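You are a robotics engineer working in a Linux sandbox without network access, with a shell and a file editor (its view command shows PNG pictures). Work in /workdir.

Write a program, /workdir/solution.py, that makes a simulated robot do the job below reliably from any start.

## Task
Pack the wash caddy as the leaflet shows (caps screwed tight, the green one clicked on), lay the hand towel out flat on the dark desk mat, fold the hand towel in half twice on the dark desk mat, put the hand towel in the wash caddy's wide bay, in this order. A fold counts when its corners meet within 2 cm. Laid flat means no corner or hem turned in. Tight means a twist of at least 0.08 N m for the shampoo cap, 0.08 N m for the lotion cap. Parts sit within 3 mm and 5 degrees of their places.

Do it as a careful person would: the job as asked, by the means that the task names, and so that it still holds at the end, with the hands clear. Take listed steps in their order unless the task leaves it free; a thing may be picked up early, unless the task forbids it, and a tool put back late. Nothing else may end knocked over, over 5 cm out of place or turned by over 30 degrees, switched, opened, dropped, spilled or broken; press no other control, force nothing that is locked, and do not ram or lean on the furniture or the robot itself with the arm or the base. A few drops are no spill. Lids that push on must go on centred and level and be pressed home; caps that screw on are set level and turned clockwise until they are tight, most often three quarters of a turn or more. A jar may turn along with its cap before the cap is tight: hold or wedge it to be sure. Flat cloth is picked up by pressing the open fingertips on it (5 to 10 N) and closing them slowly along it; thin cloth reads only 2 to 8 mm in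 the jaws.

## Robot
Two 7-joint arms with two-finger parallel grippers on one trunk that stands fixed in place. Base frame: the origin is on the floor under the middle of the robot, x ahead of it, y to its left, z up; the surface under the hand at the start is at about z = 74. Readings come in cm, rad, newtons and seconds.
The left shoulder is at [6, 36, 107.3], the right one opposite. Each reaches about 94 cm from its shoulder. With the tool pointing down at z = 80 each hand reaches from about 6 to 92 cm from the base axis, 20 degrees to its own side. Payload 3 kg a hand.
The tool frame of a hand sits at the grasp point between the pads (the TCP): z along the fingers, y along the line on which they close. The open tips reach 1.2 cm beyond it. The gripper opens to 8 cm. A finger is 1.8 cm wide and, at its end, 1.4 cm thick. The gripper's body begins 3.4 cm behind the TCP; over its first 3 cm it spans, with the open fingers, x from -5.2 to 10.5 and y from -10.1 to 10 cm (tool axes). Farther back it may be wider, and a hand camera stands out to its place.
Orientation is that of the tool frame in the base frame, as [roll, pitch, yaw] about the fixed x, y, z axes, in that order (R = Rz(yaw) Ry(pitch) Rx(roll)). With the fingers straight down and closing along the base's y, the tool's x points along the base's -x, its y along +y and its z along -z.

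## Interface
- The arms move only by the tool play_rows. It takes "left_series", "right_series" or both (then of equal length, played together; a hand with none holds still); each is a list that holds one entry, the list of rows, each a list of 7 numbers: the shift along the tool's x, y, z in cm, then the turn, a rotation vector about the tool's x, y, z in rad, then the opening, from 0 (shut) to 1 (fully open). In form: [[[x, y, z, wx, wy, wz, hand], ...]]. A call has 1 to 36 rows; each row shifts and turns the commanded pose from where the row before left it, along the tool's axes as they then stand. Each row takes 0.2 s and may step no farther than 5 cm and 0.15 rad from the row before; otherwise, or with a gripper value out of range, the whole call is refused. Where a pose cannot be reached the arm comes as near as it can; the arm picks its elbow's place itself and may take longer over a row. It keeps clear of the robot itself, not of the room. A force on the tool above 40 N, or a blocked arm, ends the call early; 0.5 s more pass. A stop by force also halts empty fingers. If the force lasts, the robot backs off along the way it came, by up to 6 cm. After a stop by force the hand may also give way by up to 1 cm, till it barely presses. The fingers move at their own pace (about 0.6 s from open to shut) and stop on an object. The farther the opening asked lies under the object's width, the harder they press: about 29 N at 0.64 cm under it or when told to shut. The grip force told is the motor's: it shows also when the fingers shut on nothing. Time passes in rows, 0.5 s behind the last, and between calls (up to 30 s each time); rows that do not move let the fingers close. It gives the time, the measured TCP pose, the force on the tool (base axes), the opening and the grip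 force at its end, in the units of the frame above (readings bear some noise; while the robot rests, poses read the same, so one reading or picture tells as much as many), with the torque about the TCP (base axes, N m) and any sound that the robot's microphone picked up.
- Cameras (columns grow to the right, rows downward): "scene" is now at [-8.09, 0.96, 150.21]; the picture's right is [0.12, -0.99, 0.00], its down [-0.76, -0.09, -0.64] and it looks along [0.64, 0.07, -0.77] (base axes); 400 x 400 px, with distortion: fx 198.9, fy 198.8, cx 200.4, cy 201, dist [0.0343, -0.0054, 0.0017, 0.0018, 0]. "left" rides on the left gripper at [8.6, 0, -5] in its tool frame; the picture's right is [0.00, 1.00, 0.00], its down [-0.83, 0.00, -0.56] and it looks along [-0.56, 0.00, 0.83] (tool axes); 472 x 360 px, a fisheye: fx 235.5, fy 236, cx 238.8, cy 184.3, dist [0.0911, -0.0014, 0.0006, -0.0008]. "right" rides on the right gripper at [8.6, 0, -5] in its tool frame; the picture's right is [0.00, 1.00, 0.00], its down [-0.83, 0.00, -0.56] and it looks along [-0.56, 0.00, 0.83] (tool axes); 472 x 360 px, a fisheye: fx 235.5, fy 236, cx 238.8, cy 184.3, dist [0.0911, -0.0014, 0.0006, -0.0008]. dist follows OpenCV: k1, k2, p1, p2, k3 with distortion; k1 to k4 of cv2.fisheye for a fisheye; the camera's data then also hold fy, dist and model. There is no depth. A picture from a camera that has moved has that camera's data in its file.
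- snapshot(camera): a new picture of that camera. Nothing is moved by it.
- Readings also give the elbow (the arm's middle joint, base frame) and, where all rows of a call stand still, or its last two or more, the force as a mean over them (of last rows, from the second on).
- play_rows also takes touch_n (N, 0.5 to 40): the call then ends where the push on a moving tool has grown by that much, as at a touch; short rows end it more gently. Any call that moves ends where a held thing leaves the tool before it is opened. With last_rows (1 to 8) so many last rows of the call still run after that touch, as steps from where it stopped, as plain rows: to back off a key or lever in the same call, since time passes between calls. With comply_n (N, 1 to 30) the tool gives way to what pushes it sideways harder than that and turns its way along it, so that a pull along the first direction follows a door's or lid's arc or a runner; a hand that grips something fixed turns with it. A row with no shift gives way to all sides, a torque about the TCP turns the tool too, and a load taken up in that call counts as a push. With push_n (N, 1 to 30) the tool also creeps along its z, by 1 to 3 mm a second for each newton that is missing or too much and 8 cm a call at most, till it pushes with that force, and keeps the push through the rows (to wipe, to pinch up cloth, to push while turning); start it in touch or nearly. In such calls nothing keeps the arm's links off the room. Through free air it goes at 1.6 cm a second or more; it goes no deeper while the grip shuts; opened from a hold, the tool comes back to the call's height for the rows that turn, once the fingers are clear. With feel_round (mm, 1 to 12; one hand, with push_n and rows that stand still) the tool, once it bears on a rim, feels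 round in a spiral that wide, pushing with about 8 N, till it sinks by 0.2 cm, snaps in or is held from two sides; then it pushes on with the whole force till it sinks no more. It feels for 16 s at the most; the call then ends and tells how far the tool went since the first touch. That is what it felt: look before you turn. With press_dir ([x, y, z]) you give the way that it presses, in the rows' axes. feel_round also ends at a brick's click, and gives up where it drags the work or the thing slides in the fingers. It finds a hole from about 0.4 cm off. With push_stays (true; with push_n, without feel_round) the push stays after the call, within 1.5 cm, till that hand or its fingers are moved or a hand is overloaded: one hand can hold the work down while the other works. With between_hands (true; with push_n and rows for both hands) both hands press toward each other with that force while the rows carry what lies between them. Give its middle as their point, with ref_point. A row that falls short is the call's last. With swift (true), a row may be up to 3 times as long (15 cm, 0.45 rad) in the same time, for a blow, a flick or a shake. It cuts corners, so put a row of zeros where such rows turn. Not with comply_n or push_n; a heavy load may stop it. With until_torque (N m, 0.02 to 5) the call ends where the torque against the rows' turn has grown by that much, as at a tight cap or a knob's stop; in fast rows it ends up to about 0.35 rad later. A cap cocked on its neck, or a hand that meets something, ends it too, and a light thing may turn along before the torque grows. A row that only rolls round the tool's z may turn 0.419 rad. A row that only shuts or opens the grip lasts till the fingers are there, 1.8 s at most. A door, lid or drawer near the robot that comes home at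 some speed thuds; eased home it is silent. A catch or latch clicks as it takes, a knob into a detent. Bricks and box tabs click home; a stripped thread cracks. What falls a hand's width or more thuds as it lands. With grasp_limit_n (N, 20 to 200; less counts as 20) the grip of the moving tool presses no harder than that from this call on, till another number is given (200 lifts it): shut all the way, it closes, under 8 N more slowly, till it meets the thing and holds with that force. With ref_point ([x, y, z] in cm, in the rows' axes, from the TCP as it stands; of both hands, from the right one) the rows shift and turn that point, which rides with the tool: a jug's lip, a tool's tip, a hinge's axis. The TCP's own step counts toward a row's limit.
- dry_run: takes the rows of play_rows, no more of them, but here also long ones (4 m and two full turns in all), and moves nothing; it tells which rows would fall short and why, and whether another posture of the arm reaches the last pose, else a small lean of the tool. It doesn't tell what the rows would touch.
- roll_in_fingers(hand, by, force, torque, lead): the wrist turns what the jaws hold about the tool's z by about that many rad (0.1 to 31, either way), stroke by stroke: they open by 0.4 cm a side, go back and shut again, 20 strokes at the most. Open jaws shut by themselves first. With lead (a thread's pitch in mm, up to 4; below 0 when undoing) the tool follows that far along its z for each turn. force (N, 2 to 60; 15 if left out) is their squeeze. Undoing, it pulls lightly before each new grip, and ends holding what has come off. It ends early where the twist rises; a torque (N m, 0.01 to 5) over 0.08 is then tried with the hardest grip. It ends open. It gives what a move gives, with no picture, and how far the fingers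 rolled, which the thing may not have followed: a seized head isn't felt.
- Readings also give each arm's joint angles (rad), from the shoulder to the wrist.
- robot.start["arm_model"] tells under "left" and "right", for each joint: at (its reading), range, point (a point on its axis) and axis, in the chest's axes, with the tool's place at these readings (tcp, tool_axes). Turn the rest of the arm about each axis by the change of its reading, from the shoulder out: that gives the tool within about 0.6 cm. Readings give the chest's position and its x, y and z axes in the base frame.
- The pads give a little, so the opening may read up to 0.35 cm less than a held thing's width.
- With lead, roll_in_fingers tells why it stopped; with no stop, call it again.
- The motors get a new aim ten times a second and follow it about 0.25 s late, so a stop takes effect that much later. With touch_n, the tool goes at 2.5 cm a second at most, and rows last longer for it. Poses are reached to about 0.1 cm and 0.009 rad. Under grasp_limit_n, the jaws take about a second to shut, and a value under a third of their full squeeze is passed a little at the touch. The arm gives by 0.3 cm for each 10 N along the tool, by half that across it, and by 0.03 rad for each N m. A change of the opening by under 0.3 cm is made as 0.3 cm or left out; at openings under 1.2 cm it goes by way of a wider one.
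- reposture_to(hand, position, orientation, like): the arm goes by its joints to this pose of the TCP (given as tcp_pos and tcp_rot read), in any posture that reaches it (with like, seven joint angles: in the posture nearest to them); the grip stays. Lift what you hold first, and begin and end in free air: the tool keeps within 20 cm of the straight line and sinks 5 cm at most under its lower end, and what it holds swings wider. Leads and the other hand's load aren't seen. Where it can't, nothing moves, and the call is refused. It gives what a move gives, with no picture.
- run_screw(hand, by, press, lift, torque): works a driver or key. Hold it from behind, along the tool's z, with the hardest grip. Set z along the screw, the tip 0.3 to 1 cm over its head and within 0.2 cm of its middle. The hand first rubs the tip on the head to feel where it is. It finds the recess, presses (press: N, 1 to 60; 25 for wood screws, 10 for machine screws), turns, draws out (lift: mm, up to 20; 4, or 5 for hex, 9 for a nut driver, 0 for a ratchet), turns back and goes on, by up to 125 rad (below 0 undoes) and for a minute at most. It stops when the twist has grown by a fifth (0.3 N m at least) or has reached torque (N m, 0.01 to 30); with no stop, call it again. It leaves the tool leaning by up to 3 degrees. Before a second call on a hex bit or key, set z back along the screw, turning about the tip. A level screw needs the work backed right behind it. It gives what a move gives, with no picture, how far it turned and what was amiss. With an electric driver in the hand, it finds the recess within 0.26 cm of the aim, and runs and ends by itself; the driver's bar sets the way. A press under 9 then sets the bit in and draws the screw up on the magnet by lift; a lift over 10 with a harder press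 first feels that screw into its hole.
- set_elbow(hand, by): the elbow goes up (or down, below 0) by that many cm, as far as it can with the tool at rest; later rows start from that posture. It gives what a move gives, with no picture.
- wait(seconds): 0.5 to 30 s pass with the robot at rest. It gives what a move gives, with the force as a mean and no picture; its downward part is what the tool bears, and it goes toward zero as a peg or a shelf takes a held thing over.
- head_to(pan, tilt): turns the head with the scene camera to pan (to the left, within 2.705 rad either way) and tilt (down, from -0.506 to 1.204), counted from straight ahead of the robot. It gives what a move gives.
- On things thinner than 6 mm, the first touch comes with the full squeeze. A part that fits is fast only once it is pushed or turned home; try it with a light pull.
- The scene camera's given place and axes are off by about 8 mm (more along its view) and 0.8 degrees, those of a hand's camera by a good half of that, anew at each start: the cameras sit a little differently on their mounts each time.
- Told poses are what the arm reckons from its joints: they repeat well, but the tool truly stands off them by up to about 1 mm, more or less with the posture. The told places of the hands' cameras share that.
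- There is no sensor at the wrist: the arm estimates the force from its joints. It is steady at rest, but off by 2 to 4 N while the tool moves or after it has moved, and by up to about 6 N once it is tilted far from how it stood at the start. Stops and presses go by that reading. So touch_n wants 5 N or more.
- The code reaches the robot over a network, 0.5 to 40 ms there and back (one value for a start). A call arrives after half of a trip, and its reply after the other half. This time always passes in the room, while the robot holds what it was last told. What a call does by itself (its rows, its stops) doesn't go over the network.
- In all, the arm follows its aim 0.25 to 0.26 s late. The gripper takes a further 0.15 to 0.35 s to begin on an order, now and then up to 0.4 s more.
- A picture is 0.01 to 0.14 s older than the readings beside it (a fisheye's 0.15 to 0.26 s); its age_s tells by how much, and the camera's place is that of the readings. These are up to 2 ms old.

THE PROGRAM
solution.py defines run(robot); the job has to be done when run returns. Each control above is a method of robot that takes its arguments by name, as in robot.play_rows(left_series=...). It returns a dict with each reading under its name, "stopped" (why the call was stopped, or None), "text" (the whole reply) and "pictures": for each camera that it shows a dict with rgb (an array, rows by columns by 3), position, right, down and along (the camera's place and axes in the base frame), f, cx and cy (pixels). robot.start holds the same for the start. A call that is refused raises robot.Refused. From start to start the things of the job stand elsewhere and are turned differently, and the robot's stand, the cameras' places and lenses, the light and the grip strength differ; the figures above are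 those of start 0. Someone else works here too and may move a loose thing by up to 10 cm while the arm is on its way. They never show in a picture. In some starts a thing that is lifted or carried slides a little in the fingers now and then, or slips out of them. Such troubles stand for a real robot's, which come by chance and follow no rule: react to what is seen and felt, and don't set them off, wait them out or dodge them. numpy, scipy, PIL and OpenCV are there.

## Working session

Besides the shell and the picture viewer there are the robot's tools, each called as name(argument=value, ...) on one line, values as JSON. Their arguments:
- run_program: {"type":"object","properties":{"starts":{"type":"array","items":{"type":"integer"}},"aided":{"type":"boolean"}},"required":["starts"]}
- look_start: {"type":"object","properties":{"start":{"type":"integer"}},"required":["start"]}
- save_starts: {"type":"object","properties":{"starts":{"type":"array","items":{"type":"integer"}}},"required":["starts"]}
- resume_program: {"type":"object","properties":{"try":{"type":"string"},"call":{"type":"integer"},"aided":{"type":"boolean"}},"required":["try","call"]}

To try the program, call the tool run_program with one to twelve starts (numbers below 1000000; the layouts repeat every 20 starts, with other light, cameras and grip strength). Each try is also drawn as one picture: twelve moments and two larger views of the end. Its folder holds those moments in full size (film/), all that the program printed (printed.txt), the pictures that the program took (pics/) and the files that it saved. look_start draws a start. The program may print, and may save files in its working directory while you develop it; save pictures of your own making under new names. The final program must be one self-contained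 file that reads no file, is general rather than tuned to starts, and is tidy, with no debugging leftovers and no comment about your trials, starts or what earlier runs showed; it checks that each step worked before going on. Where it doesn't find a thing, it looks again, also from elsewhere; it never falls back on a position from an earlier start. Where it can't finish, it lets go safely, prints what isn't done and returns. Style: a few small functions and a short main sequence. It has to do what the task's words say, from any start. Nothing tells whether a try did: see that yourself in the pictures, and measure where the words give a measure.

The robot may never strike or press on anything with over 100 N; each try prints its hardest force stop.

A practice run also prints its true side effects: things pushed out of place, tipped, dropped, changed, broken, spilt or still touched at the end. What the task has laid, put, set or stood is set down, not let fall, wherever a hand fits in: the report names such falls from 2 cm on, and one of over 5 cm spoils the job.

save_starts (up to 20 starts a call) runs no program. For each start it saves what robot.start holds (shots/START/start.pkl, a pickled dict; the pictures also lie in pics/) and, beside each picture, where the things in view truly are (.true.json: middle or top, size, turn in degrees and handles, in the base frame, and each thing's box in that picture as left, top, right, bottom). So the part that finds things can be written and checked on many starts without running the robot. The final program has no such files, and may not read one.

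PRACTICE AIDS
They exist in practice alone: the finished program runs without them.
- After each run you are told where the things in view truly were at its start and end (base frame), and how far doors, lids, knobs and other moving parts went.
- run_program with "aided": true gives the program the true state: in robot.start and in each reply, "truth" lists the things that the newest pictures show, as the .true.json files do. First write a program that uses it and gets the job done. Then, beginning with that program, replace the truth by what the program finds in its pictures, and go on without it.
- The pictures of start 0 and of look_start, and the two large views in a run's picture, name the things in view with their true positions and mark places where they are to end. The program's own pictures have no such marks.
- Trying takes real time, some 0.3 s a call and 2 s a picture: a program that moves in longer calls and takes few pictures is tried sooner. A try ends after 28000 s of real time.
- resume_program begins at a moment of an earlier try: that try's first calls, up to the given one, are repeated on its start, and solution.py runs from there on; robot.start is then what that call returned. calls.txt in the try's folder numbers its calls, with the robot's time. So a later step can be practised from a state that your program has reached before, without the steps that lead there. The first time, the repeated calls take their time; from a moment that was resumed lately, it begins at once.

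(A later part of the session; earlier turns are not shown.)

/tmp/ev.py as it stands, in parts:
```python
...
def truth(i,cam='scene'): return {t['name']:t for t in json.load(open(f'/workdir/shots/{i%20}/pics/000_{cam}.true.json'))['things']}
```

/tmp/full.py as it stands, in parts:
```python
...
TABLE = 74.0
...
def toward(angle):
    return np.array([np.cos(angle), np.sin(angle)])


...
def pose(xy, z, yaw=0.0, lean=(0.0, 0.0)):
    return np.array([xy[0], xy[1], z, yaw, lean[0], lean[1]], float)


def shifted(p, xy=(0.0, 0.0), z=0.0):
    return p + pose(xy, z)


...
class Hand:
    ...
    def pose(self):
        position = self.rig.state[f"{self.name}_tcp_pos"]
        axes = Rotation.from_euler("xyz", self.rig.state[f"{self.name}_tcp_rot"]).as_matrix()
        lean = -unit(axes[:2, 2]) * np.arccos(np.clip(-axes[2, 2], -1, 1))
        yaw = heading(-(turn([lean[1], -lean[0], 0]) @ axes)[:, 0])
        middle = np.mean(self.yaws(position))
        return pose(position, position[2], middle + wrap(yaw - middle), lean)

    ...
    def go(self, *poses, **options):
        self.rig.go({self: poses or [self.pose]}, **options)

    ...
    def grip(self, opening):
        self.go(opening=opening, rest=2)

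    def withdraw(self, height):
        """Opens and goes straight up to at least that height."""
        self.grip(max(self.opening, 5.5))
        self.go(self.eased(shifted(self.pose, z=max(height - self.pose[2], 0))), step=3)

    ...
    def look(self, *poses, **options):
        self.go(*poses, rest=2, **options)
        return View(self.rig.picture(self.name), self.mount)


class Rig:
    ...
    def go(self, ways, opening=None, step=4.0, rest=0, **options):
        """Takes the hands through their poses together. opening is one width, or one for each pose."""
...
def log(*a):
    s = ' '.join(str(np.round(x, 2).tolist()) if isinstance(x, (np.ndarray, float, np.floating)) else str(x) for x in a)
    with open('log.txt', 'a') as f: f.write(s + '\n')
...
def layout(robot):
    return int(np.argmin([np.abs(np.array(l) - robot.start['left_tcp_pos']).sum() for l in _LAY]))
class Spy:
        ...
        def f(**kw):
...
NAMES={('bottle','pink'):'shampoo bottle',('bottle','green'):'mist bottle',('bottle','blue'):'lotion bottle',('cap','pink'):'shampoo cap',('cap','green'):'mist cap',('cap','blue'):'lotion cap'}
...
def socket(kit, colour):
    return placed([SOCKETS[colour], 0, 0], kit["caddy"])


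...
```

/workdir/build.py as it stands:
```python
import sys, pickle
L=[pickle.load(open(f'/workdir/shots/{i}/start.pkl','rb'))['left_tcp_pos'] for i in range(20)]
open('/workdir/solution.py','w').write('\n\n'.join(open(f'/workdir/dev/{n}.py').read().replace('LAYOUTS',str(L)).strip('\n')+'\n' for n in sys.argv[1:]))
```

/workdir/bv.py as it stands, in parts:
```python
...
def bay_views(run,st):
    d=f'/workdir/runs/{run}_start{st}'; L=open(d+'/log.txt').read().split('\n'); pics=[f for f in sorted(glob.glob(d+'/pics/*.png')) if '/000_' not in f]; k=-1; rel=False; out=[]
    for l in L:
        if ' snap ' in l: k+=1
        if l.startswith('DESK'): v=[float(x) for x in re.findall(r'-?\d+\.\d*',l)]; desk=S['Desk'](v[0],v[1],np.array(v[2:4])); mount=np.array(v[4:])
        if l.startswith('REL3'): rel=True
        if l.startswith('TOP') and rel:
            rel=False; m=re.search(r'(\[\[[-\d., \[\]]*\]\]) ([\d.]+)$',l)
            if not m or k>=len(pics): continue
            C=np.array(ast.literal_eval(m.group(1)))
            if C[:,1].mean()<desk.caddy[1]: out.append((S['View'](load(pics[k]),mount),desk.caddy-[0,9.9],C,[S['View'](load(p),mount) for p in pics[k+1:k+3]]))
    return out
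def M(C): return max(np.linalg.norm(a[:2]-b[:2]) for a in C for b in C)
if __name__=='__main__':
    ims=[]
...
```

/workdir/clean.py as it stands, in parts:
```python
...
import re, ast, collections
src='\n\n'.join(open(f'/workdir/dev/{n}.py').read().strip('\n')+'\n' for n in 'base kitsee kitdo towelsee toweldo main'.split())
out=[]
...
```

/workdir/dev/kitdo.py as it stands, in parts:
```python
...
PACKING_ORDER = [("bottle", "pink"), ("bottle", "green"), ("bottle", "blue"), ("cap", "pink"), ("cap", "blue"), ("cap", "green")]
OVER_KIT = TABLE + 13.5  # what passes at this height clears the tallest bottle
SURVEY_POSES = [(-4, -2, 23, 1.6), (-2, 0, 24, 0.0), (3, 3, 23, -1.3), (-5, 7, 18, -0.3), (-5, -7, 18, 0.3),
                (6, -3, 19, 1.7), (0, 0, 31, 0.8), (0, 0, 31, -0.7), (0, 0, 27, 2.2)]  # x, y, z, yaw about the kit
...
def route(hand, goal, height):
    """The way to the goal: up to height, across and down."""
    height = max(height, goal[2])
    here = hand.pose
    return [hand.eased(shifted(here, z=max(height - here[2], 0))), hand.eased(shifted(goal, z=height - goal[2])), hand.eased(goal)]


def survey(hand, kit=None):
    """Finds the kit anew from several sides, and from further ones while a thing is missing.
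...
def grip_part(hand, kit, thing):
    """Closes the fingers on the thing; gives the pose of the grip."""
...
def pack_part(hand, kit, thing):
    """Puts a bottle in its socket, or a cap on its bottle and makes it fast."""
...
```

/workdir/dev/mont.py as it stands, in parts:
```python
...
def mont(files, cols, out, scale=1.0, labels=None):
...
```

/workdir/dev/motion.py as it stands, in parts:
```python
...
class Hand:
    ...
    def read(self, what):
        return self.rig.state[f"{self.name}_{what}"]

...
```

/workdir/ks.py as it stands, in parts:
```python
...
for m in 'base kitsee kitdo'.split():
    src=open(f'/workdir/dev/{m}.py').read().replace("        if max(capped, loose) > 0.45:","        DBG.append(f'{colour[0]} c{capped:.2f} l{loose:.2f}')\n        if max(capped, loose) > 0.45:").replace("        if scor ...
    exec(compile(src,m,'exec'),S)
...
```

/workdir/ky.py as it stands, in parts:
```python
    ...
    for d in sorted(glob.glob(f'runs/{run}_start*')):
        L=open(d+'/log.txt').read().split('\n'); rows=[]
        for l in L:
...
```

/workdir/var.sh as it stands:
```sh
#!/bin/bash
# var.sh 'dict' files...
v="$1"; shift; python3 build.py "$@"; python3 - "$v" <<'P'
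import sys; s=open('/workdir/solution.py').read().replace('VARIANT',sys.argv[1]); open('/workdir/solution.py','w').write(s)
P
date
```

View /workdir/v/a.png

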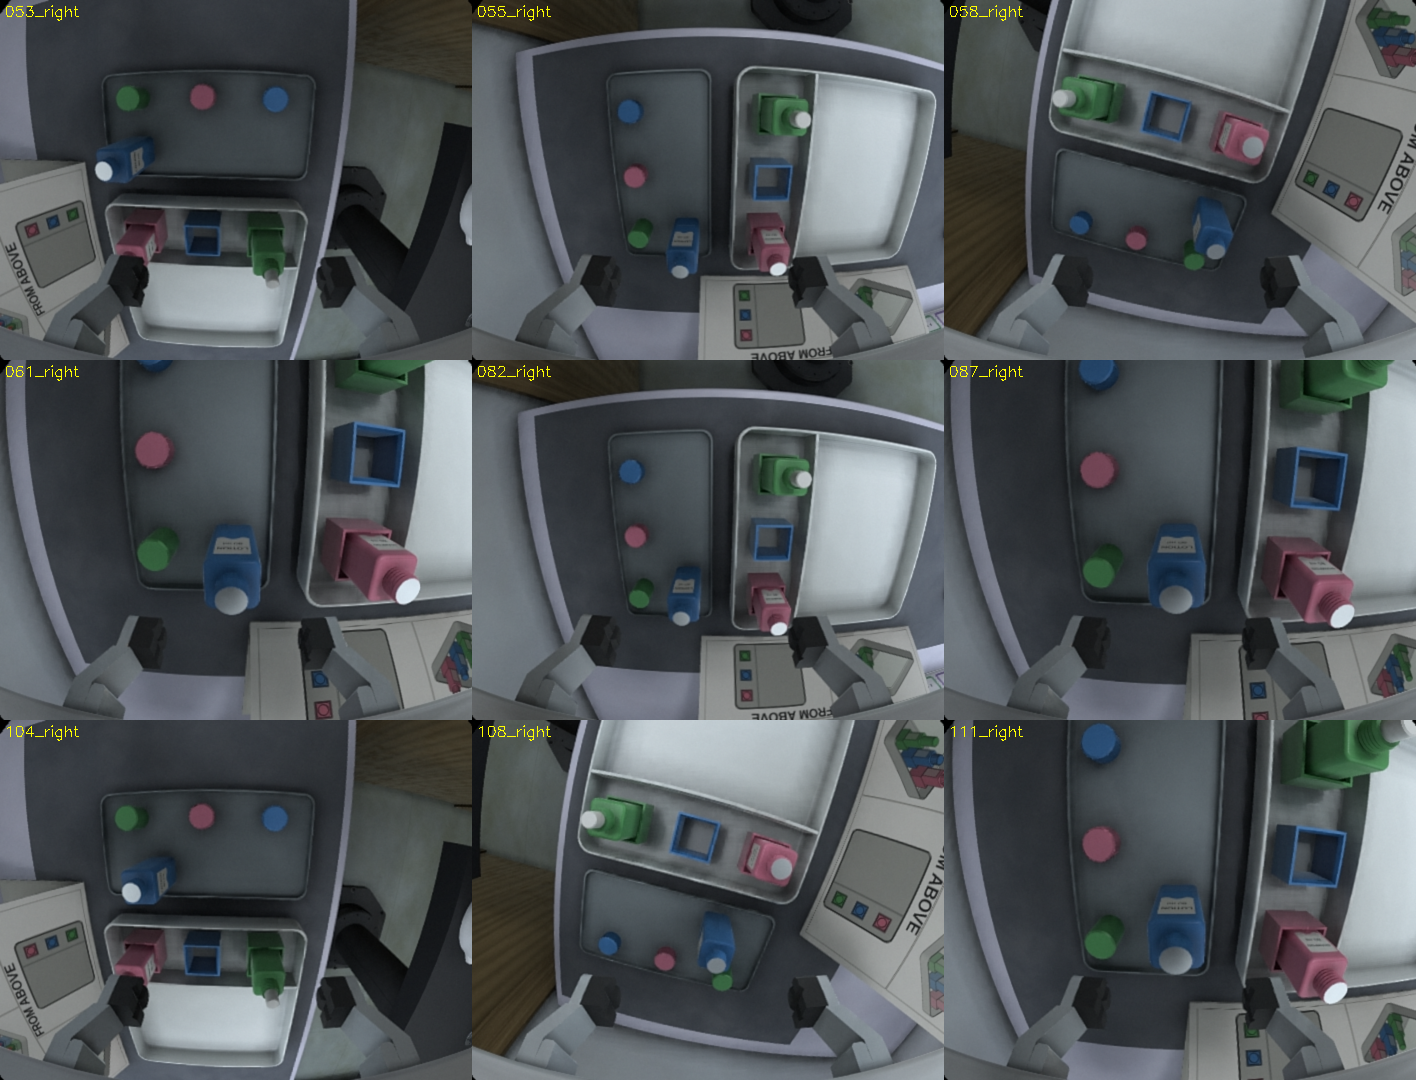

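```bash
cd /workdir && cat > dev/xd.py <<'E'
def drop(hand, kit, thing, rng):
    grasp = grip_part(hand, kit, thing)
    hand.go(shifted(grasp, z=1.5), step=1.0)
    h = rng.uniform(5, 12); d = rng.uniform(0, 5) * toward(rng.uniform(0.3, 2.8))
    if thing[0] == 'bottle':
        tilt = pose((0, 0), 0, rng.uniform(-.5, .5), rng.uniform(0.2, 0.45) * toward(rng.uniform(-3.14, 3.14)))
    else:
        tilt = pose((0, 0), 0, 0, rng.uniform(0.0, 0.1) * toward(rng.uniform(-3.14, 3.14)))
    hand.go(shifted(grasp, z=h))
    hand.go(shifted(grasp, d * (h > 10), h) + tilt)
    log('DROP', thing, h, tilt)
    hand.grip(7)
    hand.withdraw(OVER_KIT + 3)
def nine(hand, kit):
    middle = kit["caddy"][:2] + [0, -8]
    for x, y, z, yaw in SURVEY_POSES:
        hand.look(*route(hand, pose(middle + [x, y], TABLE + z, yaw, 0.25 * toward(yaw)), 0), opening=8)
    log('NINE', hand.mount.round(4).tolist(), {k: v for k, v in hand.rig.robot.truth.items() if k in NAMES.values()})
def run(robot):
    rig = Rig(Spy(robot)); hand = rig.right
    n = layout(robot); rng = np.random.default_rng(n + 100)
    kit = survey(hand)
    for thing in PACKING_ORDER[:n % 3]:
        pack_part(hand, kit, thing); hand.withdraw(OVER_KIT + 3)
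        kit[thing] = np.r_[socket(kit, thing[1]), 0]
    drop(hand, kit, PACKING_ORDER[n % 3], rng)
    log('RESUME', rig.robot.n)
    nine(hand, kit)
    for thing in PACKING_ORDER[3:]:
        try: drop(hand, kit, thing, rng)
        except Trouble as t: log('TROUBLE', t); hand.withdraw(OVER_KIT + 3)
    log('RESUME2', rig.robot.n)
    nine(hand, kit)
E
./var.sh "{}" base dbg kitsee kitdo xd
```

```text
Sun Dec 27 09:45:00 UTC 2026
```

run_program(starts=[0,1,2,4,6,8,9,10,13,17,18,19], aided=true)

```text
start 0: the program ran to its end; ended at 130 s after 76 calls; force stops 0; side effects: none; picture: runs/040_start0/film.png
truly, at the start (base frame, cm): shampoo bottle middle [45.0, -27.8, 79.4], turned -90.0 degrees; lotion bottle middle [62.0, -27.8, 79.4], turned -90.0 degrees; mist bottle middle [53.5, -27.8, 80.2], turned -90.0 degrees; shampoo cap middle [53.5, -34.5, 75.4], turned -90.0 degrees; lotion cap middle [45.0, -34.5, 75.4], turned -90.0 degrees; mist cap middle [62.0, -34.5, 76.2], turned -90.0 degrees; hand towel middle [54.9, 31.5, 76.6], its own corners [[47.3, 41.1, 74.3], [59.6, 38.6, 74.3], [69.5, 27.6, 74.6], [53.3, 38.6, 76.8]], 23% lying open; dark desk mat top [58.5, 9.0, 74.0], turned -90.0 degrees; wash caddy's wide bay top [53.5, -2.4, 74.6], turned -90.0 degrees; wash caddy middle [53.5, -7.0, 76.3], turned -90.0 degrees; wash caddy leaflet middle [81.2, -4.0, 87.3], turned -86.0 degrees; bottle tray middle [53.5, -31.0, 74.6], turned -90.0 degrees
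truly, at the end (base frame, cm): shampoo bottle middle [42.8, -33.6, 76.5], turned 162.0 degrees; lotion bottle middle [62.0, -27.8, 79.4], turned -90.0 degrees; mist bottle middle [53.5, -27.8, 80.2], turned -90.0 degrees; shampoo cap middle [48.5, -30.6, 75.4], turned -86.0 degrees; lotion cap middle [46.6, -35.8, 75.4], turned -80.0 degrees; mist cap middle [62.0, -34.5, 76.2], turned -90.0 degrees; hand towel middle [54.9, 31.5, 76.6], its own corners [[47.3, 41.1, 74.3], [59.6, 38.6, 74.3], [69.5, 27.6, 74.6], [53.3, 38.6, 76.8]], 23% lying open; dark desk mat top [58.5, 9.0, 74.0], turned -90.0 degrees; wash caddy's wide bay top [53.5, -2.4, 74.6], turned -90.0 degrees; bottle tray middle [53.5, -31.0, 74.6], turned -90.0 degrees; wash caddy middle [53.5, -7.0, 76.3], turned -90.0 degrees; wash caddy leaflet middle [81.2, -4.0, 87.3], turned -86.0 degrees

start 1: the program crashed; ended at 54 s after 31 calls; force stops 0; side effects: none; picture: runs/040_start1/film.png
truly, at the start (base frame, cm): shampoo bottle middle [50.0, -42.8, 79.4], turned -90.0 degrees; lotion bottle middle [67.0, -42.8, 79.4], turned -90.0 degrees; mist bottle middle [58.5, -42.8, 80.2], turned -90.0 degrees; shampoo cap middle [58.5, -49.5, 75.4], turned -90.0 degrees; lotion cap middle [50.0, -49.5, 75.4], turned -90.0 degrees; mist cap middle [67.0, -49.5, 76.2], turned -90.0 degrees; hand towel middle [59.9, 16.5, 76.6], its own corners [[52.3, 26.1, 74.3], [64.6, 23.6, 74.3], [74.5, 12.6, 74.6], [58.3, 23.6, 76.8]], 23% lying open; dark desk mat top [63.5, -6.0, 74.0], turned -90.0 degrees; wash caddy's wide bay top [58.5, -17.4, 74.6], turned -90.0 degrees; wash caddy middle [58.5, -22.0, 76.3], turned -90.0 degrees; bottle tray middle [58.5, -46.0, 74.6], turned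 -90.0 degrees; wash caddy leaflet middle [86.7, -20.3, 87.3], turned -92.0 degrees
truly, at the end (base frame, cm): shampoo bottle middle [66.6, -31.7, 79.6], turned -90.0 degrees; lotion bottle middle [67.0, -42.8, 79.4], turned -90.0 degrees; mist bottle middle [58.2, -42.4, 80.2], turned -92.0 degrees; shampoo cap middle [58.5, -49.5, 75.4], turned -90.0 degrees; lotion cap middle [50.0, -49.5, 75.4], turned -90.0 degrees; mist cap middle [67.0, -49.5, 76.2], turned -90.0 degrees; hand towel middle [59.9, 16.5, 76.6], its own corners [[52.3, 26.1, 74.3], [64.6, 23.6, 74.3], [74.5, 12.6, 74.6], [58.3, 23.6, 76.8]], 23% lying open; dark desk mat top [63.5, -6.0, 74.0], turned -90.0 degrees; wash caddy's wide bay top [58.5, -17.4, 74.6], turned -90.0 degrees; bottle tray middle [58.5, -46.0, 74.6], turned -90.0 degrees; wash caddy middle [58.5, -22.0, 76.3], turned -90.0 degrees; wash caddy leaflet middle [86.7, -20.3, 87.3], turned -92.0 degrees
Traceback (most recent call last):
  File "solution.py", line 720, in run
    drop(hand, kit, PACKING_ORDER[n % 3], rng)
    ~~~~^^^^^^^^^^^^^^^^^^^^^^^^^^^^^^^^^^^^^^
  File "solution.py", line 703, in drop
    hand.go(shifted(grasp, z=h))
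    ~~~~~~~^^^^^^^^^^^^^^^^^^^^^
  File "solution.py", line 118, in go
    self.rig.go({self: poses or [self.pose]}, **options)
    ~~~~~~~~~~~^^^^^^^^^^^^^^^^^^^^^^^^^^^^^^^^^^^^^^^^^
  File "solution.py", line 187, in go
    raise Trouble(reply["stopped"] or "a pose was out of reach")
<run_path>.Trouble: stopped in row 3 (right hand): the held thing left the tool; the commanded pose is now the measured one

start 2: the program ran to its end; ended at 169 s after 103 calls; force stops 0; side effects: none; picture: runs/040_start2/film.png
truly, at the start (base frame, cm): shampoo bottle middle [45.0, -32.8, 79.4], turned -90.0 degrees; lotion bottle middle [62.0, -32.8, 79.4], turned -90.0 degrees; mist bottle middle [53.5, -32.8, 80.2], turned -90.0 degrees; shampoo cap middle [53.5, -39.5, 75.4], turned -90.0 degrees; lotion cap middle [45.0, -39.5, 75.4], turned -90.0 degrees; mist cap middle [62.0, -39.5, 76.2], turned -90.0 degrees; hand towel middle [54.9, 26.5, 76.6], its own corners [[47.3, 36.1, 74.3], [59.6, 33.6, 74.3], [69.5, 22.6, 74.6], [53.3, 33.6, 76.8]], 23% lying open; dark desk mat top [58.5, 4.0, 74.0], turned -90.0 degrees; wash caddy's wide bay top [53.5, -7.4, 74.6], turned -90.0 degrees; bottle tray middle [53.5, -36.0, 74.6], turned -90.0 degrees; wash caddy middle [53.5, -12.0, 76.3], turned -90.0 degrees; wash caddy leaflet middle [82.3, -11.5, 87.3], turned -92.0 degrees
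truly, at the end (base frame, cm): shampoo bottle middle [61.6, -21.9, 79.6], turned -90.0 degrees; lotion bottle middle [56.5, -39.2, 76.7], turned 20.0 degrees; mist bottle middle [45.4, -21.9, 80.4], turned -90.0 degrees; shampoo cap middle [53.0, -39.6, 75.4], turned -87.0 degrees; lotion cap middle [42.2, -38.5, 75.4], turned -91.0 degrees; mist cap middle [63.2, -41.0, 76.2], turned -82.0 degrees; hand towel middle [54.9, 26.5, 76.6], its own corners [[47.3, 36.1, 74.3], [59.6, 33.6, 74.3], [69.5, 22.6, 74.6], [53.3, 33.6, 76.8]], 23% lying open; dark desk mat top [58.5, 4.0, 74.0], turned -90.0 degrees; wash caddy's wide bay top [53.5, -7.4, 74.6], turned -90.0 degrees; bottle tray middle [53.5, -36.0, 74.6], turned -90.0 degrees; wash caddy middle [53.5, -12.0, 76.3], turned -90.0 degrees; wash caddy leaflet middle [82.3, -11.5, 87.3], turned -92.0 degrees

start 4: the program ran to its end; ended at 158 s after 94 calls; force stops 0; side effects: none; picture: runs/040_start4/film.png
truly, at the start (base frame, cm): shampoo bottle middle [40.0, -37.8, 79.4], turned -90.0 degrees; lotion bottle middle [57.0, -37.8, 79.4], turned -90.0 degrees; mist bottle middle [48.5, -37.8, 80.2], turned -90.0 degrees; shampoo cap middle [48.5, -44.5, 75.4], turned -90.0 degrees; lotion cap middle [40.0, -44.5, 75.4], turned -90.0 degrees; mist cap middle [57.0, -44.5, 76.2], turned -90.0 degrees; hand towel middle [49.9, 21.5, 76.6], its own corners [[42.3, 31.1, 74.3], [54.6, 28.6, 74.3], [64.5, 17.6, 74.6], [48.3, 28.6, 76.8]], 23% lying open; dark desk mat top [53.5, -1.0, 74.0], turned -90.0 degrees; wash caddy's wide bay top [48.5, -12.4, 74.6], turned -90.0 degrees; wash caddy middle [48.5, -17.0, 76.3], turned -90.0 degrees; bottle tray middle [48.5, -41.0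, 74.6], turned -90.0 degrees; socket bar switch middle [88.9, 24.8, 82.1], turned to -6.0 degrees (shut -6.0, open 6.0); wash caddy leaflet middle [78.2, -13.7, 87.3], turned -99.0 degrees
truly, at the end (base frame, cm): shampoo bottle middle [56.6, -26.8, 79.6], turned -90.0 degrees; lotion bottle middle [57.2, -37.4, 79.4], turned -90.0 degrees; mist bottle middle [51.1, -38.7, 80.2], turned -98.0 degrees; shampoo cap middle [48.5, -44.5, 75.4], turned -90.0 degrees; lotion cap middle [45.3, -41.0, 75.4], turned -110.0 degrees; mist cap middle [57.0, -44.5, 76.2], turned -90.0 degrees; hand towel middle [49.9, 21.5, 76.6], its own corners [[42.3, 31.1, 74.3], [54.6, 28.6, 74.3], [64.5, 17.6, 74.6], [48.3, 28.6, 76.8]], 23% lying open; dark desk mat top [53.5, -1.0, 74.0], turned -90.0 degrees; wash caddy's wide bay top [48.5, -12.4, 74.6], turned -90.0 degrees; bottle tray middle [48.5, -41.0, 74.6], turned -90.0 degrees; wash caddy middle [48.5, -17.0, 76.3], turned -90.0 degrees; socket bar switch middle [88.9, 24.8, 82.1], turned to -6.0 degrees (shut -6.0, open 6.0); wash caddy leaflet middle [78.2, -13.7, 87.3], turned -99.0 degrees
truly, parts that move: socket bar switch turns from -6 (shut) to 6 (open) degrees: -6 at the start, -6 to -6 on the way, -6 at the end

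start 6: the program ran to its end; ended at 139 s after 83 calls; force stops 0; side effects: none; picture: runs/040_start6/film.png
truly, at the start (base frame, cm): shampoo bottle middle [35.0, -47.8, 79.4], turned -90.0 degrees; lotion bottle middle [52.0, -47.8, 79.4], turned -90.0 degrees; mist bottle middle [43.5, -47.8, 80.2], turned -90.0 degrees; shampoo cap middle [43.5, -54.5, 75.4], turned -90.0 degrees; lotion cap middle [35.0, -54.5, 75.4], turned -90.0 degrees; mist cap middle [52.0, -54.5, 76.2], turned -90.0 degrees; hand towel middle [44.9, 11.5, 76.6], its own corners [[37.3, 21.1, 74.3], [49.6, 18.6, 74.3], [59.5, 7.6, 74.6], [43.3, 18.6, 76.8]], 23% lying open; dark desk mat top [48.5, -11.0, 74.0], turned -90.0 degrees; wash caddy's wide bay top [43.5, -22.4, 74.6], turned -90.0 degrees; wash caddy middle [43.5, -27.0, 76.3], turned -90.0 degrees; socket bar switch middle [83.9, 14.8, 82.1], turned to -6.0 degrees (shut -6.0, open 6.0); wash caddy leaflet middle [71.5, -25.4, 87.3], turned -92.0 degrees; bottle tray middle [43.5, -51.0, 74.6], turned -90.0 degrees
truly, at the end (base frame, cm): shampoo bottle middle [38.2, -47.0, 76.7], turned -90.0 degrees; lotion bottle middle [52.0, -47.7, 79.4], turned -89.0 degrees; mist bottle middle [43.5, -47.8, 80.2], turned -90.0 degrees; shampoo cap middle [43.5, -54.5, 75.4], turned -90.0 degrees; lotion cap middle [35.0, -54.6, 75.4], turned -90.0 degrees; mist cap middle [52.0, -54.5, 76.2], turned -90.0 degrees; hand towel middle [44.9, 11.5, 76.6], its own corners [[37.3, 21.1, 74.3], [49.6, 18.6, 74.3], [59.5, 7.6, 74.6], [43.3, 18.6, 76.8]], 23% lying open; dark desk mat top [48.5, -11.0, 74.0], turned -90.0 degrees; wash caddy's wide bay top [43.5, -22.4, 74.6], turned -90.0 degrees;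 bottle tray middle [43.5, -51.0, 74.6], turned -90.0 degrees; socket bar switch middle [83.9, 14.8, 82.1], turned to -6.0 degrees (shut -6.0, open 6.0); wash caddy middle [43.5, -27.0, 76.3], turned -90.0 degrees; wash caddy leaflet middle [71.5, -25.4, 87.3], turned -92.0 degrees
truly, parts that move: socket bar switch turns from -6 (shut) to 6 (open) degrees: -6 at the start, -6 to -6 on the way, -6 at the end

start 8: the program ran to its end; ended at 181 s after 109 calls; force stops 0; side effects: none; picture: runs/040_start8/film.png
truly, at the start (base frame, cm): shampoo bottle middle [45.0, -37.8, 79.4], turned -90.0 degrees; lotion bottle middle [62.0, -37.8, 79.4], turned -90.0 degrees; mist bottle middle [53.5, -37.8, 80.2], turned -90.0 degrees; shampoo cap middle [53.5, -44.5, 75.4], turned -90.0 degrees; lotion cap middle [45.0, -44.5, 75.4], turned -90.0 degrees; mist cap middle [62.0, -44.5, 76.2], turned -90.0 degrees; hand towel middle [54.9, 21.5, 76.6], its own corners [[47.3, 31.1, 74.3], [59.6, 28.6, 74.3], [69.5, 17.6, 74.6], [53.3, 28.6, 76.8]], 23% lying open; dark desk mat top [58.5, -1.0, 74.0], turned -90.0 degrees; wash caddy's wide bay top [53.5, -12.4, 74.6], turned -90.0 degrees; wash caddy middle [53.5, -17.0, 76.3], turned -90.0 degrees; bottle tray middle [53.5, -41.0, 74.6], turned -90.0 degrees; wash caddy leaflet middle [80.3, -16.0, 87.3], turned -88.0 degrees; socket bar switch middle [93.9, 24.8, 82.1], turned to -6.0 degrees (shut -6.0, open 6.0)
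truly, at the end (base frame, cm): shampoo bottle middle [61.7, -26.7, 79.6], turned -90.0 degrees; lotion bottle middle [71.7, -43.6, 75.8], turned -177.0 degrees; mist bottle middle [45.4, -26.7, 80.4], turned -90.0 degrees; shampoo cap middle [58.1, -41.8, 75.4], turned -99.0 degrees; lotion cap middle [42.2, -37.5, 75.9], turned 159.0 degrees; mist cap middle [63.2, -42.6, 76.2], turned -84.0 degrees; hand towel middle [54.9, 21.5, 76.6], its own corners [[47.3, 31.1, 74.3], [59.6, 28.6, 74.3], [69.5, 17.6, 74.6], [53.3, 28.6, 76.8]], 23% lying open; dark desk mat top [58.5, -1.0, 74.0], turned -90.0 degrees; wash caddy's wide bay top [53.5, -12.4, 74.6], turned -90.0 degrees; bottle tray middle [53.5, -41.0, 74.6], turned -90.0 degrees; wash caddy middle [53.5, -17.0, 76.3], turned -90.0 degrees; wash caddy leaflet middle [80.3, -16.0, 87.3], turned -88.0 degrees; socket bar switch middle [93.9, 24.8, 82.1], turned to -6.0 degrees (shut -6.0, open 6.0)
truly, parts that move: socket bar switch turns from -6 (shut) to 6 (open) degrees: -6 at the start, -6 to -6 on the way, -6 at the end

start 9: the program ran to its end; ended at 147 s after 88 calls; force stops 0; side effects: none; picture: runs/040_start9/film.png
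truly, at the start (base frame, cm): shampoo bottle middle [35.0, -32.8, 79.4], turned -90.0 degrees; lotion bottle middle [52.0, -32.8, 79.4], turned -90.0 degrees; mist bottle middle [43.5, -32.8, 80.2], turned -90.0 degrees; shampoo cap middle [43.5, -39.5, 75.4], turned -90.0 degrees; lotion cap middle [35.0, -39.5, 75.4], turned -90.0 degrees; mist cap middle [52.0, -39.5, 76.2], turned -90.0 degrees; hand towel middle [44.9, 26.5, 76.6], its own corners [[37.3, 36.1, 74.3], [49.6, 33.6, 74.3], [59.5, 22.6, 74.6], [43.3, 33.6, 76.8]], 23% lying open; dark desk mat top [48.5, 4.0, 74.0], turned -90.0 degrees; wash caddy's wide bay top [43.5, -7.4, 74.6], turned -90.0 degrees; wash caddy leaflet middle [70.5, -13.0, 87.3], turned -90.0 degrees; socket bar switch middle [83.9, 29.8, 82.1], turned to -6.0 degrees (shut -6.0, open 6.0); bottle tray middle [43.5, -36.0, 74.6], turned -90.0 degrees; wash caddy middle [43.5, -12.0, 76.3], turned -90.0 degrees
truly, at the end (base frame, cm): shampoo bottle middle [36.4, -33.0, 76.2], turned -90.0 degrees; lotion bottle middle [52.0, -32.7, 79.4], turned -89.0 degrees; mist bottle middle [47.3, -32.8, 80.3], turned -90.0 degrees; shampoo cap middle [44.0, -39.7, 75.4], turned -90.0 degrees; lotion cap middle [35.0, -39.8, 75.4], turned -90.0 degrees; mist cap middle [52.0, -39.5, 76.2], turned -90.0 degrees; hand towel middle [44.9, 26.5, 76.6], its own corners [[37.3, 36.1, 74.3], [49.6, 33.6, 74.3], [59.5, 22.6, 74.6], [43.3, 33.6, 76.8]], 23% lying open; dark desk mat top [48.5, 4.0, 74.0], turned -90.0 degrees; wash caddy's wide bay top [43.5, -7.4, 74.6], turned -90.0 degrees; bottle tray middle [43.5, -36.0, 74.6], turned -90.0 degrees; wash caddy middle [43.5, -12.0, 76.3], turned -90.0 degrees; wash caddy leaflet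 middle [70.5, -13.0, 87.3], turned -90.0 degrees; socket bar switch middle [83.9, 29.8, 82.1], turned to -6.0 degrees (shut -6.0, open 6.0)
truly, parts that move: socket bar switch turns from -6 (shut) to 6 (open) degrees: -6 at the start, -6 to -6 on the way, -6 at the end

start 10: the program ran to its end; ended at 165 s after 100 calls; force stops 0; side effects: none; picture: runs/040_start10/film.png
truly, at the start (base frame, cm): shampoo bottle middle [45.0, -37.8, 79.4], turned -90.0 degrees; lotion bottle middle [62.0, -37.8, 79.4], turned -90.0 degrees; mist bottle middle [53.5, -37.8, 80.2], turned -90.0 degrees; shampoo cap middle [53.5, -44.5, 75.4], turned -90.0 degrees; lotion cap middle [45.0, -44.5, 75.4], turned -90.0 degrees; mist cap middle [62.0, -44.5, 76.2], turned -90.0 degrees; hand towel middle [54.9, 21.5, 76.6], its own corners [[47.3, 31.1, 74.3], [59.6, 28.6, 74.3], [69.5, 17.6, 74.6], [53.3, 28.6, 76.8]], 23% lying open; dark desk mat top [58.5, -1.0, 74.0], turned -90.0 degrees; wash caddy's wide bay top [53.5, -12.4, 74.6], turned -90.0 degrees; wash caddy middle [53.5, -17.0, 76.3], turned -90.0 degrees; bottle tray middle [53.5, -41.0, 74.6], turned -90.0 degrees; wash caddy leaflet middle [82.9, -13.6, 87.3], turned -82.0 degrees
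truly, at the end (base frame, cm): shampoo bottle middle [61.6, -26.9, 79.6], turned -90.0 degrees; lotion bottle middle [62.1, -37.5, 79.4], turned -93.0 degrees; mist bottle middle [57.4, -37.1, 80.2], turned -93.0 degrees; shampoo cap middle [53.5, -44.5, 75.4], turned -91.0 degrees; lotion cap middle [42.1, -44.5, 75.9], turned 19.0 degrees; mist cap middle [62.0, -44.5, 76.2], turned -90.0 degrees; hand towel middle [54.9, 21.5, 76.6], its own corners [[47.3, 31.1, 74.3], [59.6, 28.6, 74.3], [69.5, 17.6, 74.6], [53.3, 28.6, 76.8]], 23% lying open; dark desk mat top [58.5, -1.0, 74.0], turned -90.0 degrees; wash caddy's wide bay top [53.5, -12.4, 74.6], turned -90.0 degrees; bottle tray middle [53.5, -41.0, 74.6], turned -90.0 degrees; wash caddy middle [53.5, -17.0, 76.3], turned -90.0 degrees; wash caddy leaflet middle [82.9, -13.6, 87.3], turned -82.0 degrees

start 13: the program ran to its end; ended at 162 s after 99 calls; force stops 0; side effects: none; picture: runs/040_start13/film.png
truly, at the start (base frame, cm): shampoo bottle middle [35.0, -37.8, 79.4], turned -90.0 degrees; lotion bottle middle [52.0, -37.8, 79.4], turned -90.0 degrees; mist bottle middle [43.5, -37.8, 80.2], turned -90.0 degrees; shampoo cap middle [43.5, -44.5, 75.4], turned -90.0 degrees; lotion cap middle [35.0, -44.5, 75.4], turned -90.0 degrees; mist cap middle [52.0, -44.5, 76.2], turned -90.0 degrees; hand towel middle [44.9, 21.5, 76.6], its own corners [[37.3, 31.1, 74.3], [49.6, 28.6, 74.3], [59.5, 17.6, 74.6], [43.3, 28.6, 76.8]], 23% lying open; dark desk mat top [48.5, -1.0, 74.0], turned -90.0 degrees; wash caddy's wide bay top [43.5, -12.4, 74.6], turned -90.0 degrees; wash caddy middle [43.5, -17.0, 76.3], turned -90.0 degrees; wash caddy leaflet middle [71.8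, -15.1, 87.3], turned -84.0 degrees; bottle tray middle [43.5, -41.0, 74.6], turned -90.0 degrees; socket bar switch middle [83.9, 24.8, 82.1], turned to -6.0 degrees (shut -6.0, open 6.0)
truly, at the end (base frame, cm): shampoo bottle middle [51.7, -26.8, 79.6], turned -90.0 degrees; lotion bottle middle [52.0, -37.6, 79.4], turned -88.0 degrees; mist bottle middle [46.2, -37.4, 80.2], turned -84.0 degrees; shampoo cap middle [43.5, -44.5, 75.4], turned -90.0 degrees; lotion cap middle [42.1, -36.3, 75.9], turned -77.0 degrees; mist cap middle [52.0, -44.5, 76.2], turned -90.0 degrees; hand towel middle [44.9, 21.5, 76.6], its own corners [[37.3, 31.1, 74.3], [49.6, 28.6, 74.3], [59.5, 17.6, 74.6], [43.3, 28.6, 76.8]], 23% lying open; dark desk mat top [48.5, -1.0, 74.0], turned -90.0 degrees; wash caddy's wide bay top [43.5, -12.4, 74.6], turned -90.0 degrees; bottle tray middle [43.5, -41.0, 74.6], turned -90.0 degrees; wash caddy middle [43.5, -17.0, 76.3], turned -90.0 degrees; wash caddy leaflet middle [71.8, -15.1, 87.3], turned -84.0 degrees; socket bar switch middle [83.9, 24.8, 82.1], turned to -6.0 degrees (shut -6.0, open 6.0)
truly, parts that move: socket bar switch turns from -6 (shut) to 6 (open) degrees: -6 at the start, -6 to -6 on the way, -6 at the end

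start 17: the program ran to its end; ended at 169 s after 100 calls; force stops 0; side effects: none; picture: runs/040_start17/film.png
truly, at the start (base frame, cm): shampoo bottle middle [45.0, -37.8, 79.4], turned -90.0 degrees; lotion bottle middle [62.0, -37.8, 79.4], turned -90.0 degrees; mist bottle middle [53.5, -37.8, 80.2], turned -90.0 degrees; shampoo cap middle [53.5, -44.5, 75.4], turned -90.0 degrees; lotion cap middle [45.0, -44.5, 75.4], turned -90.0 degrees; mist cap middle [62.0, -44.5, 76.2], turned -90.0 degrees; hand towel middle [54.9, 21.5, 76.6], its own corners [[47.3, 31.1, 74.3], [59.6, 28.6, 74.3], [69.5, 17.6, 74.6], [53.3, 28.6, 76.8]], 23% lying open; dark desk mat top [58.5, -1.0, 74.0], turned -90.0 degrees; wash caddy's wide bay top [53.5, -12.4, 74.6], turned -90.0 degrees; wash caddy middle [53.5, -17.0, 76.3], turned -90.0 degrees; bottle tray middle [53.5, -41.0, 74.6], turned -90.0 degrees; wash caddy leaflet middle [80.3, -14.6, 87.3], turned -91.0 degrees; socket bar switch middle [93.9, 24.8, 82.1], turned to -6.0 degrees (shut -6.0, open 6.0)
truly, at the end (base frame, cm): shampoo bottle middle [61.7, -26.8, 79.6], turned -90.0 degrees; lotion bottle middle [57.6, -43.6, 76.2], turned -117.0 degrees; mist bottle middle [45.4, -26.9, 80.4], turned -90.0 degrees; shampoo cap middle [50.4, -45.9, 75.4], turned -100.0 degrees; lotion cap middle [44.9, -44.6, 75.4], turned -90.0 degrees; mist cap middle [61.8, -44.6, 76.2], turned -90.0 degrees; hand towel middle [54.9, 21.5, 76.6], its own corners [[47.3, 31.1, 74.3], [59.6, 28.6, 74.3], [69.5, 17.6, 74.6], [53.3, 28.6, 76.8]], 23% lying open; dark desk mat top [58.5, -1.0, 74.0], turned -90.0 degrees; wash caddy's wide bay top [53.5, -12.4, 74.6], turned -90.0 degrees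; bottle tray middle [53.4, -41.1, 74.6], turned -90.0 degrees; wash caddy middle [53.5, -17.0, 76.3], turned -90.0 degrees; wash caddy leaflet middle [80.3, -14.6, 87.3], turned -91.0 degrees; socket bar switch middle [93.9, 24.8, 82.1], turned to -6.0 degrees (shut -6.0, open 6.0)
truly, parts that move: socket bar switch turns from -6 (shut) to 6 (open) degrees: -6 at the start, -6 to -6 on the way, -6 at the end

start 18: the program ran to its end; ended at 142 s after 83 calls; force stops 0; side effects: none; picture: runs/040_start18/film.png
truly, at the start (base frame, cm): shampoo bottle middle [45.0, -42.8, 79.4], turned -90.0 degrees; lotion bottle middle [62.0, -42.8, 79.4], turned -90.0 degrees; mist bottle middle [53.5, -42.8, 80.2], turned -90.0 degrees; shampoo cap middle [53.5, -49.5, 75.4], turned -90.0 degrees; lotion cap middle [45.0, -49.5, 75.4], turned -90.0 degrees; mist cap middle [62.0, -49.5, 76.2], turned -90.0 degrees; hand towel middle [54.9, 16.5, 76.6], its own corners [[47.3, 26.1, 74.3], [59.6, 23.6, 74.3], [69.5, 12.6, 74.6], [53.3, 23.6, 76.8]], 23% lying open; dark desk mat top [58.5, -6.0, 74.0], turned -90.0 degrees; wash caddy's wide bay top [53.5, -17.4, 74.6], turned -90.0 degrees; wash caddy middle [53.5, -22.0, 76.3], turned -90.0 degrees; bottle tray middle [53.5, -46.0, 74.6], turned -90.0 degrees; wash caddy leaflet middle [83.1, -19.7, 87.3], turned -98.0 degrees; socket bar switch middle [93.9, 19.8, 82.1], turned to -6.0 degrees (shut -6.0, open 6.0)
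truly, at the end (base frame, cm): shampoo bottle middle [49.9, -37.7, 80.0], turned -90.0 degrees; lotion bottle middle [62.0, -42.6, 79.4], turned -88.0 degrees; mist bottle middle [53.5, -42.8, 80.2], turned -90.0 degrees; shampoo cap middle [53.5, -49.5, 75.4], turned -90.0 degrees; lotion cap middle [45.3, -49.2, 75.4], turned -91.0 degrees; mist cap middle [62.0, -49.5, 76.2], turned -90.0 degrees; hand towel middle [54.9, 16.5, 76.6], its own corners [[47.3, 26.1, 74.3], [59.6, 23.6, 74.3], [69.5, 12.6, 74.6], [53.3, 23.6, 76.8]], 23% lying open; dark desk mat top [58.5, -6.0, 74.0], turned -90.0 degrees; wash caddy's wide bay top [53.5, -17.4, 74.6], turned -90.0 degrees; bottle tray middle [53.5, -46.0, 74.6], turned -90.0 degrees; wash caddy middle [53.5, -22.0, 76.3], turned -90.0 degrees; wash caddy leaflet middle [83.1, -19.7, 87.3], turned -98.0 degrees; socket bar switch middle [93.9, 19.8, 82.1], turned to -6.0 degrees (shut -6.0, open 6.0)
truly, parts that move: socket bar switch turns from -6 (shut) to 6 (open) degrees: -6 at the start, -6 to -6 on the way, -6 at the end

start 19: the program ran to its end; ended at 149 s after 88 calls; force stops 1, the hardest at 40 N; side effects: none; picture: runs/040_start19/film.png
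truly, at the start (base frame, cm): shampoo bottle middle [50.0, -47.8, 79.4], turned -90.0 degrees; lotion bottle middle [67.0, -47.8, 79.4], turned -90.0 degrees; mist bottle middle [58.5, -47.8, 80.2], turned -90.0 degrees; shampoo cap middle [58.5, -54.5, 75.4], turned -90.0 degrees; lotion cap middle [50.0, -54.5, 75.4], turned -90.0 degrees; mist cap middle [67.0, -54.5, 76.2], turned -90.0 degrees; hand towel middle [59.9, 11.5, 76.6], its own corners [[52.3, 21.1, 74.3], [64.6, 18.6, 74.3], [74.5, 7.6, 74.6], [58.3, 18.6, 76.8]], 23% lying open; dark desk mat top [63.5, -11.0, 74.0], turned -90.0 degrees; wash caddy's wide bay top [58.5, -22.4, 74.6], turned -90.0 degrees; wash caddy middle [58.5, -27.0, 76.3], turned -90.0 degrees; bottle tray middle [58.5, -51.0, 74.6], turned -90.0 degrees; wash caddy leaflet middle [87.0, -24.2, 87.3], turned -83.0 degrees; socket bar switch middle [98.9, 14.8, 82.1], turned to -6.0 degrees (shut -6.0, open 6.0)
truly, at the end (base frame, cm): shampoo bottle middle [66.6, -37.0, 79.6], turned -90.0 degrees; lotion bottle middle [67.0, -47.6, 79.4], turned -89.0 degrees; mist bottle middle [54.9, -53.9, 76.2], turned 101.0 degrees; shampoo cap middle [58.5, -54.5, 75.4], turned -90.0 degrees; lotion cap middle [50.0, -54.5, 75.4], turned -90.0 degrees; mist cap middle [67.0, -54.5, 76.2], turned -90.0 degrees; hand towel middle [59.9, 11.5, 76.6], its own corners [[52.3, 21.1, 74.3], [64.6, 18.6, 74.3], [74.5, 7.6, 74.6], [58.3, 18.6, 76.8]], 23% lying open; dark desk mat top [63.5, -11.0, 74.0], turned -90.0 degrees; wash caddy's wide bay top [58.6, -22.5, 74.6], turned -90.0 degrees; bottle tray middle [58.5, -51.0, 74.6], turned -90.0 degrees; wash caddy middle [58.5, -27.1, 76.3], turned -90.0 degrees; wash caddy leaflet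 middle [87.0, -24.2, 87.3], turned -83.0 degrees; socket bar switch middle [98.9, 14.8, 82.1], turned to -6.0 degrees (shut -6.0, open 6.0)
truly, parts that move: socket bar switch turns from -6 (shut) to 6 (open) degrees: -6 at the start, -6 to -6 on the way, -6 at the end
```

```bash
cd /workdir; cat > fl.py <<'E'
# fallen data: nine(run,st,k) -> views, truth
import glob,ast,json,numpy as np,cv2,re
S={'log':lambda *a:None,'P':{}}
for m in 'base kitsee kitdo'.split(): exec(compile(open(f'/workdir/dev/{m}.py').read(),m,'exec'),S)
def load(f):
    x=json.load(open(f[:-4]+'.json')); x={k:(np.array(v) if isinstance(v,list) else v) for k,v in x.items()}; x['rgb']=cv2.imread(f)[:,:,::-1].copy(); return x
def nines(run,st):
    d=f'/workdir/runs/{run}_start{st}'; L=open(d+'/log.txt').read().split('\n'); pics=[f for f in sorted(glob.glob(d+'/pics/*.png')) if '/000_' not in f]; k=-1; out=[]
    for l in L:
        if ' snap ' in l: k+=1
        if l.startswith('NINE'):
            i=l.index(']'); mount=np.array(ast.literal_eval(l[5:i+1])); T=ast.literal_eval(l[i+2:])
            out.append((pics[k-8:k+1],mount,T))
    return out
if __name__=='__main__':
    from mont import mont
    fs=[];lb=[]
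    for st in (0,2,6,8,9,17,18,19,10,13):
        n=nines('040',st)
        if st not in (10,13): fs.append(n[0][0][0]); lb.append(f'{st}a')
        if st in (8,10,13,2): fs.append(n[1][0][0]); lb.append(f'{st}b')
    mont(fs,3,'v/a.png',1.0,lb)
    print(nines('040',0)[0][2]['shampoo bottle'])
E
python3 fl.py; grep -H "RESUME\|TROUBLE" runs/040*/log.txt | cut -c1-150
```

```text
{'name': 'shampoo bottle', 'centre': [42.8, -33.6, 76.5], 'size': [3.6, 3.6, 10.0], 'yaw': 162.0, 'tilt': 90, 'foot_top_z': [74.2, 78.9]}
runs/040_start0/log.txt:RESUME 24
runs/040_start0/log.txt:TROUBLE something is in the way of ('cap', 'pink')
runs/040_start0/log.txt:TROUBLE ('cap', 'blue') has moved
runs/040_start0/log.txt:TROUBLE something is in the way of ('cap', 'green')
runs/040_start0/log.txt:RESUME2 58
runs/040_start10/log.txt:RESUME 36
runs/040_start10/log.txt:TROUBLE something is in the way of ('cap', 'green')
runs/040_start10/log.txt:RESUME2 82
runs/040_start13/log.txt:RESUME 35
runs/040_start13/log.txt:TROUBLE something is in the way of ('cap', 'green')
runs/040_start13/log.txt:RESUME2 81
runs/040_start17/log.txt:RESUME 46
runs/040_start17/log.txt:TROUBLE something is in the way of ('cap', 'pink')
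runs/040_start17/log.txt:TROUBLE something is in the way of ('cap', 'blue')
runs/040_start17/log.txt:TROUBLE something is in the way of ('cap', 'green')
runs/040_start17/log.txt:RESUME2 82
runs/040_start18/log.txt:RESUME 24
runs/040_start18/log.txt:TROUBLE something is in the way of ('cap', 'pink')
runs/040_start18/log.txt:TROUBLE something is in the way of ('cap', 'green')
runs/040_start18/log.txt:RESUME2 65
runs/040_start19/log.txt:RESUME 35
runs/040_start19/log.txt:TROUBLE something is in the way of ('cap', 'pink')
runs/040_start19/log.txt:TROUBLE something is in the way of ('cap', 'blue')
runs/040_start19/log.txt:TROUBLE stopped in row 1 (right hand): the force on the tool passed its limit at 40 N (the readings are from after the stop);
runs/040_start19/log.txt:RESUME2 70
runs/040_start2/log.txt:RESUME 46
runs/040_start2/log.txt:TROUBLE something is in the way of ('cap', 'pink')
runs/040_start2/log.txt:TROUBLE ('cap', 'green') has moved
runs/040_start2/log.txt:RESUME2 85
runs/040_start4/log.txt:RESUME 35
runs/040_start4/log.txt:TROUBLE something is in the way of ('cap', 'pink')
runs/040_start4/log.txt:TROUBLE something is in the way of ('cap', 'green')
runs/040_start4/log.txt:RESUME2 76
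runs/040_start6/log.txt:RESUME 24
runs/040_start6/log.txt:TROUBLE something is in the way of ('cap', 'pink')
runs/040_start6/log.txt:TROUBLE something is in the way of ('cap', 'green')
runs/040_start6/log.txt:RESUME2 65
runs/040_start8/log.txt:RESUME 47
runs/040_start8/log.txt:TROUBLE ('cap', 'pink') has moved
runs/040_start8/log.txt:RESUME2 91
runs/040_start9/log.txt:RESUME 24
runs/040_start9/log.txt:TROUBLE something is in the way of ('cap', 'green')
runs/040_start9/log.txt:RESUME2 70
```

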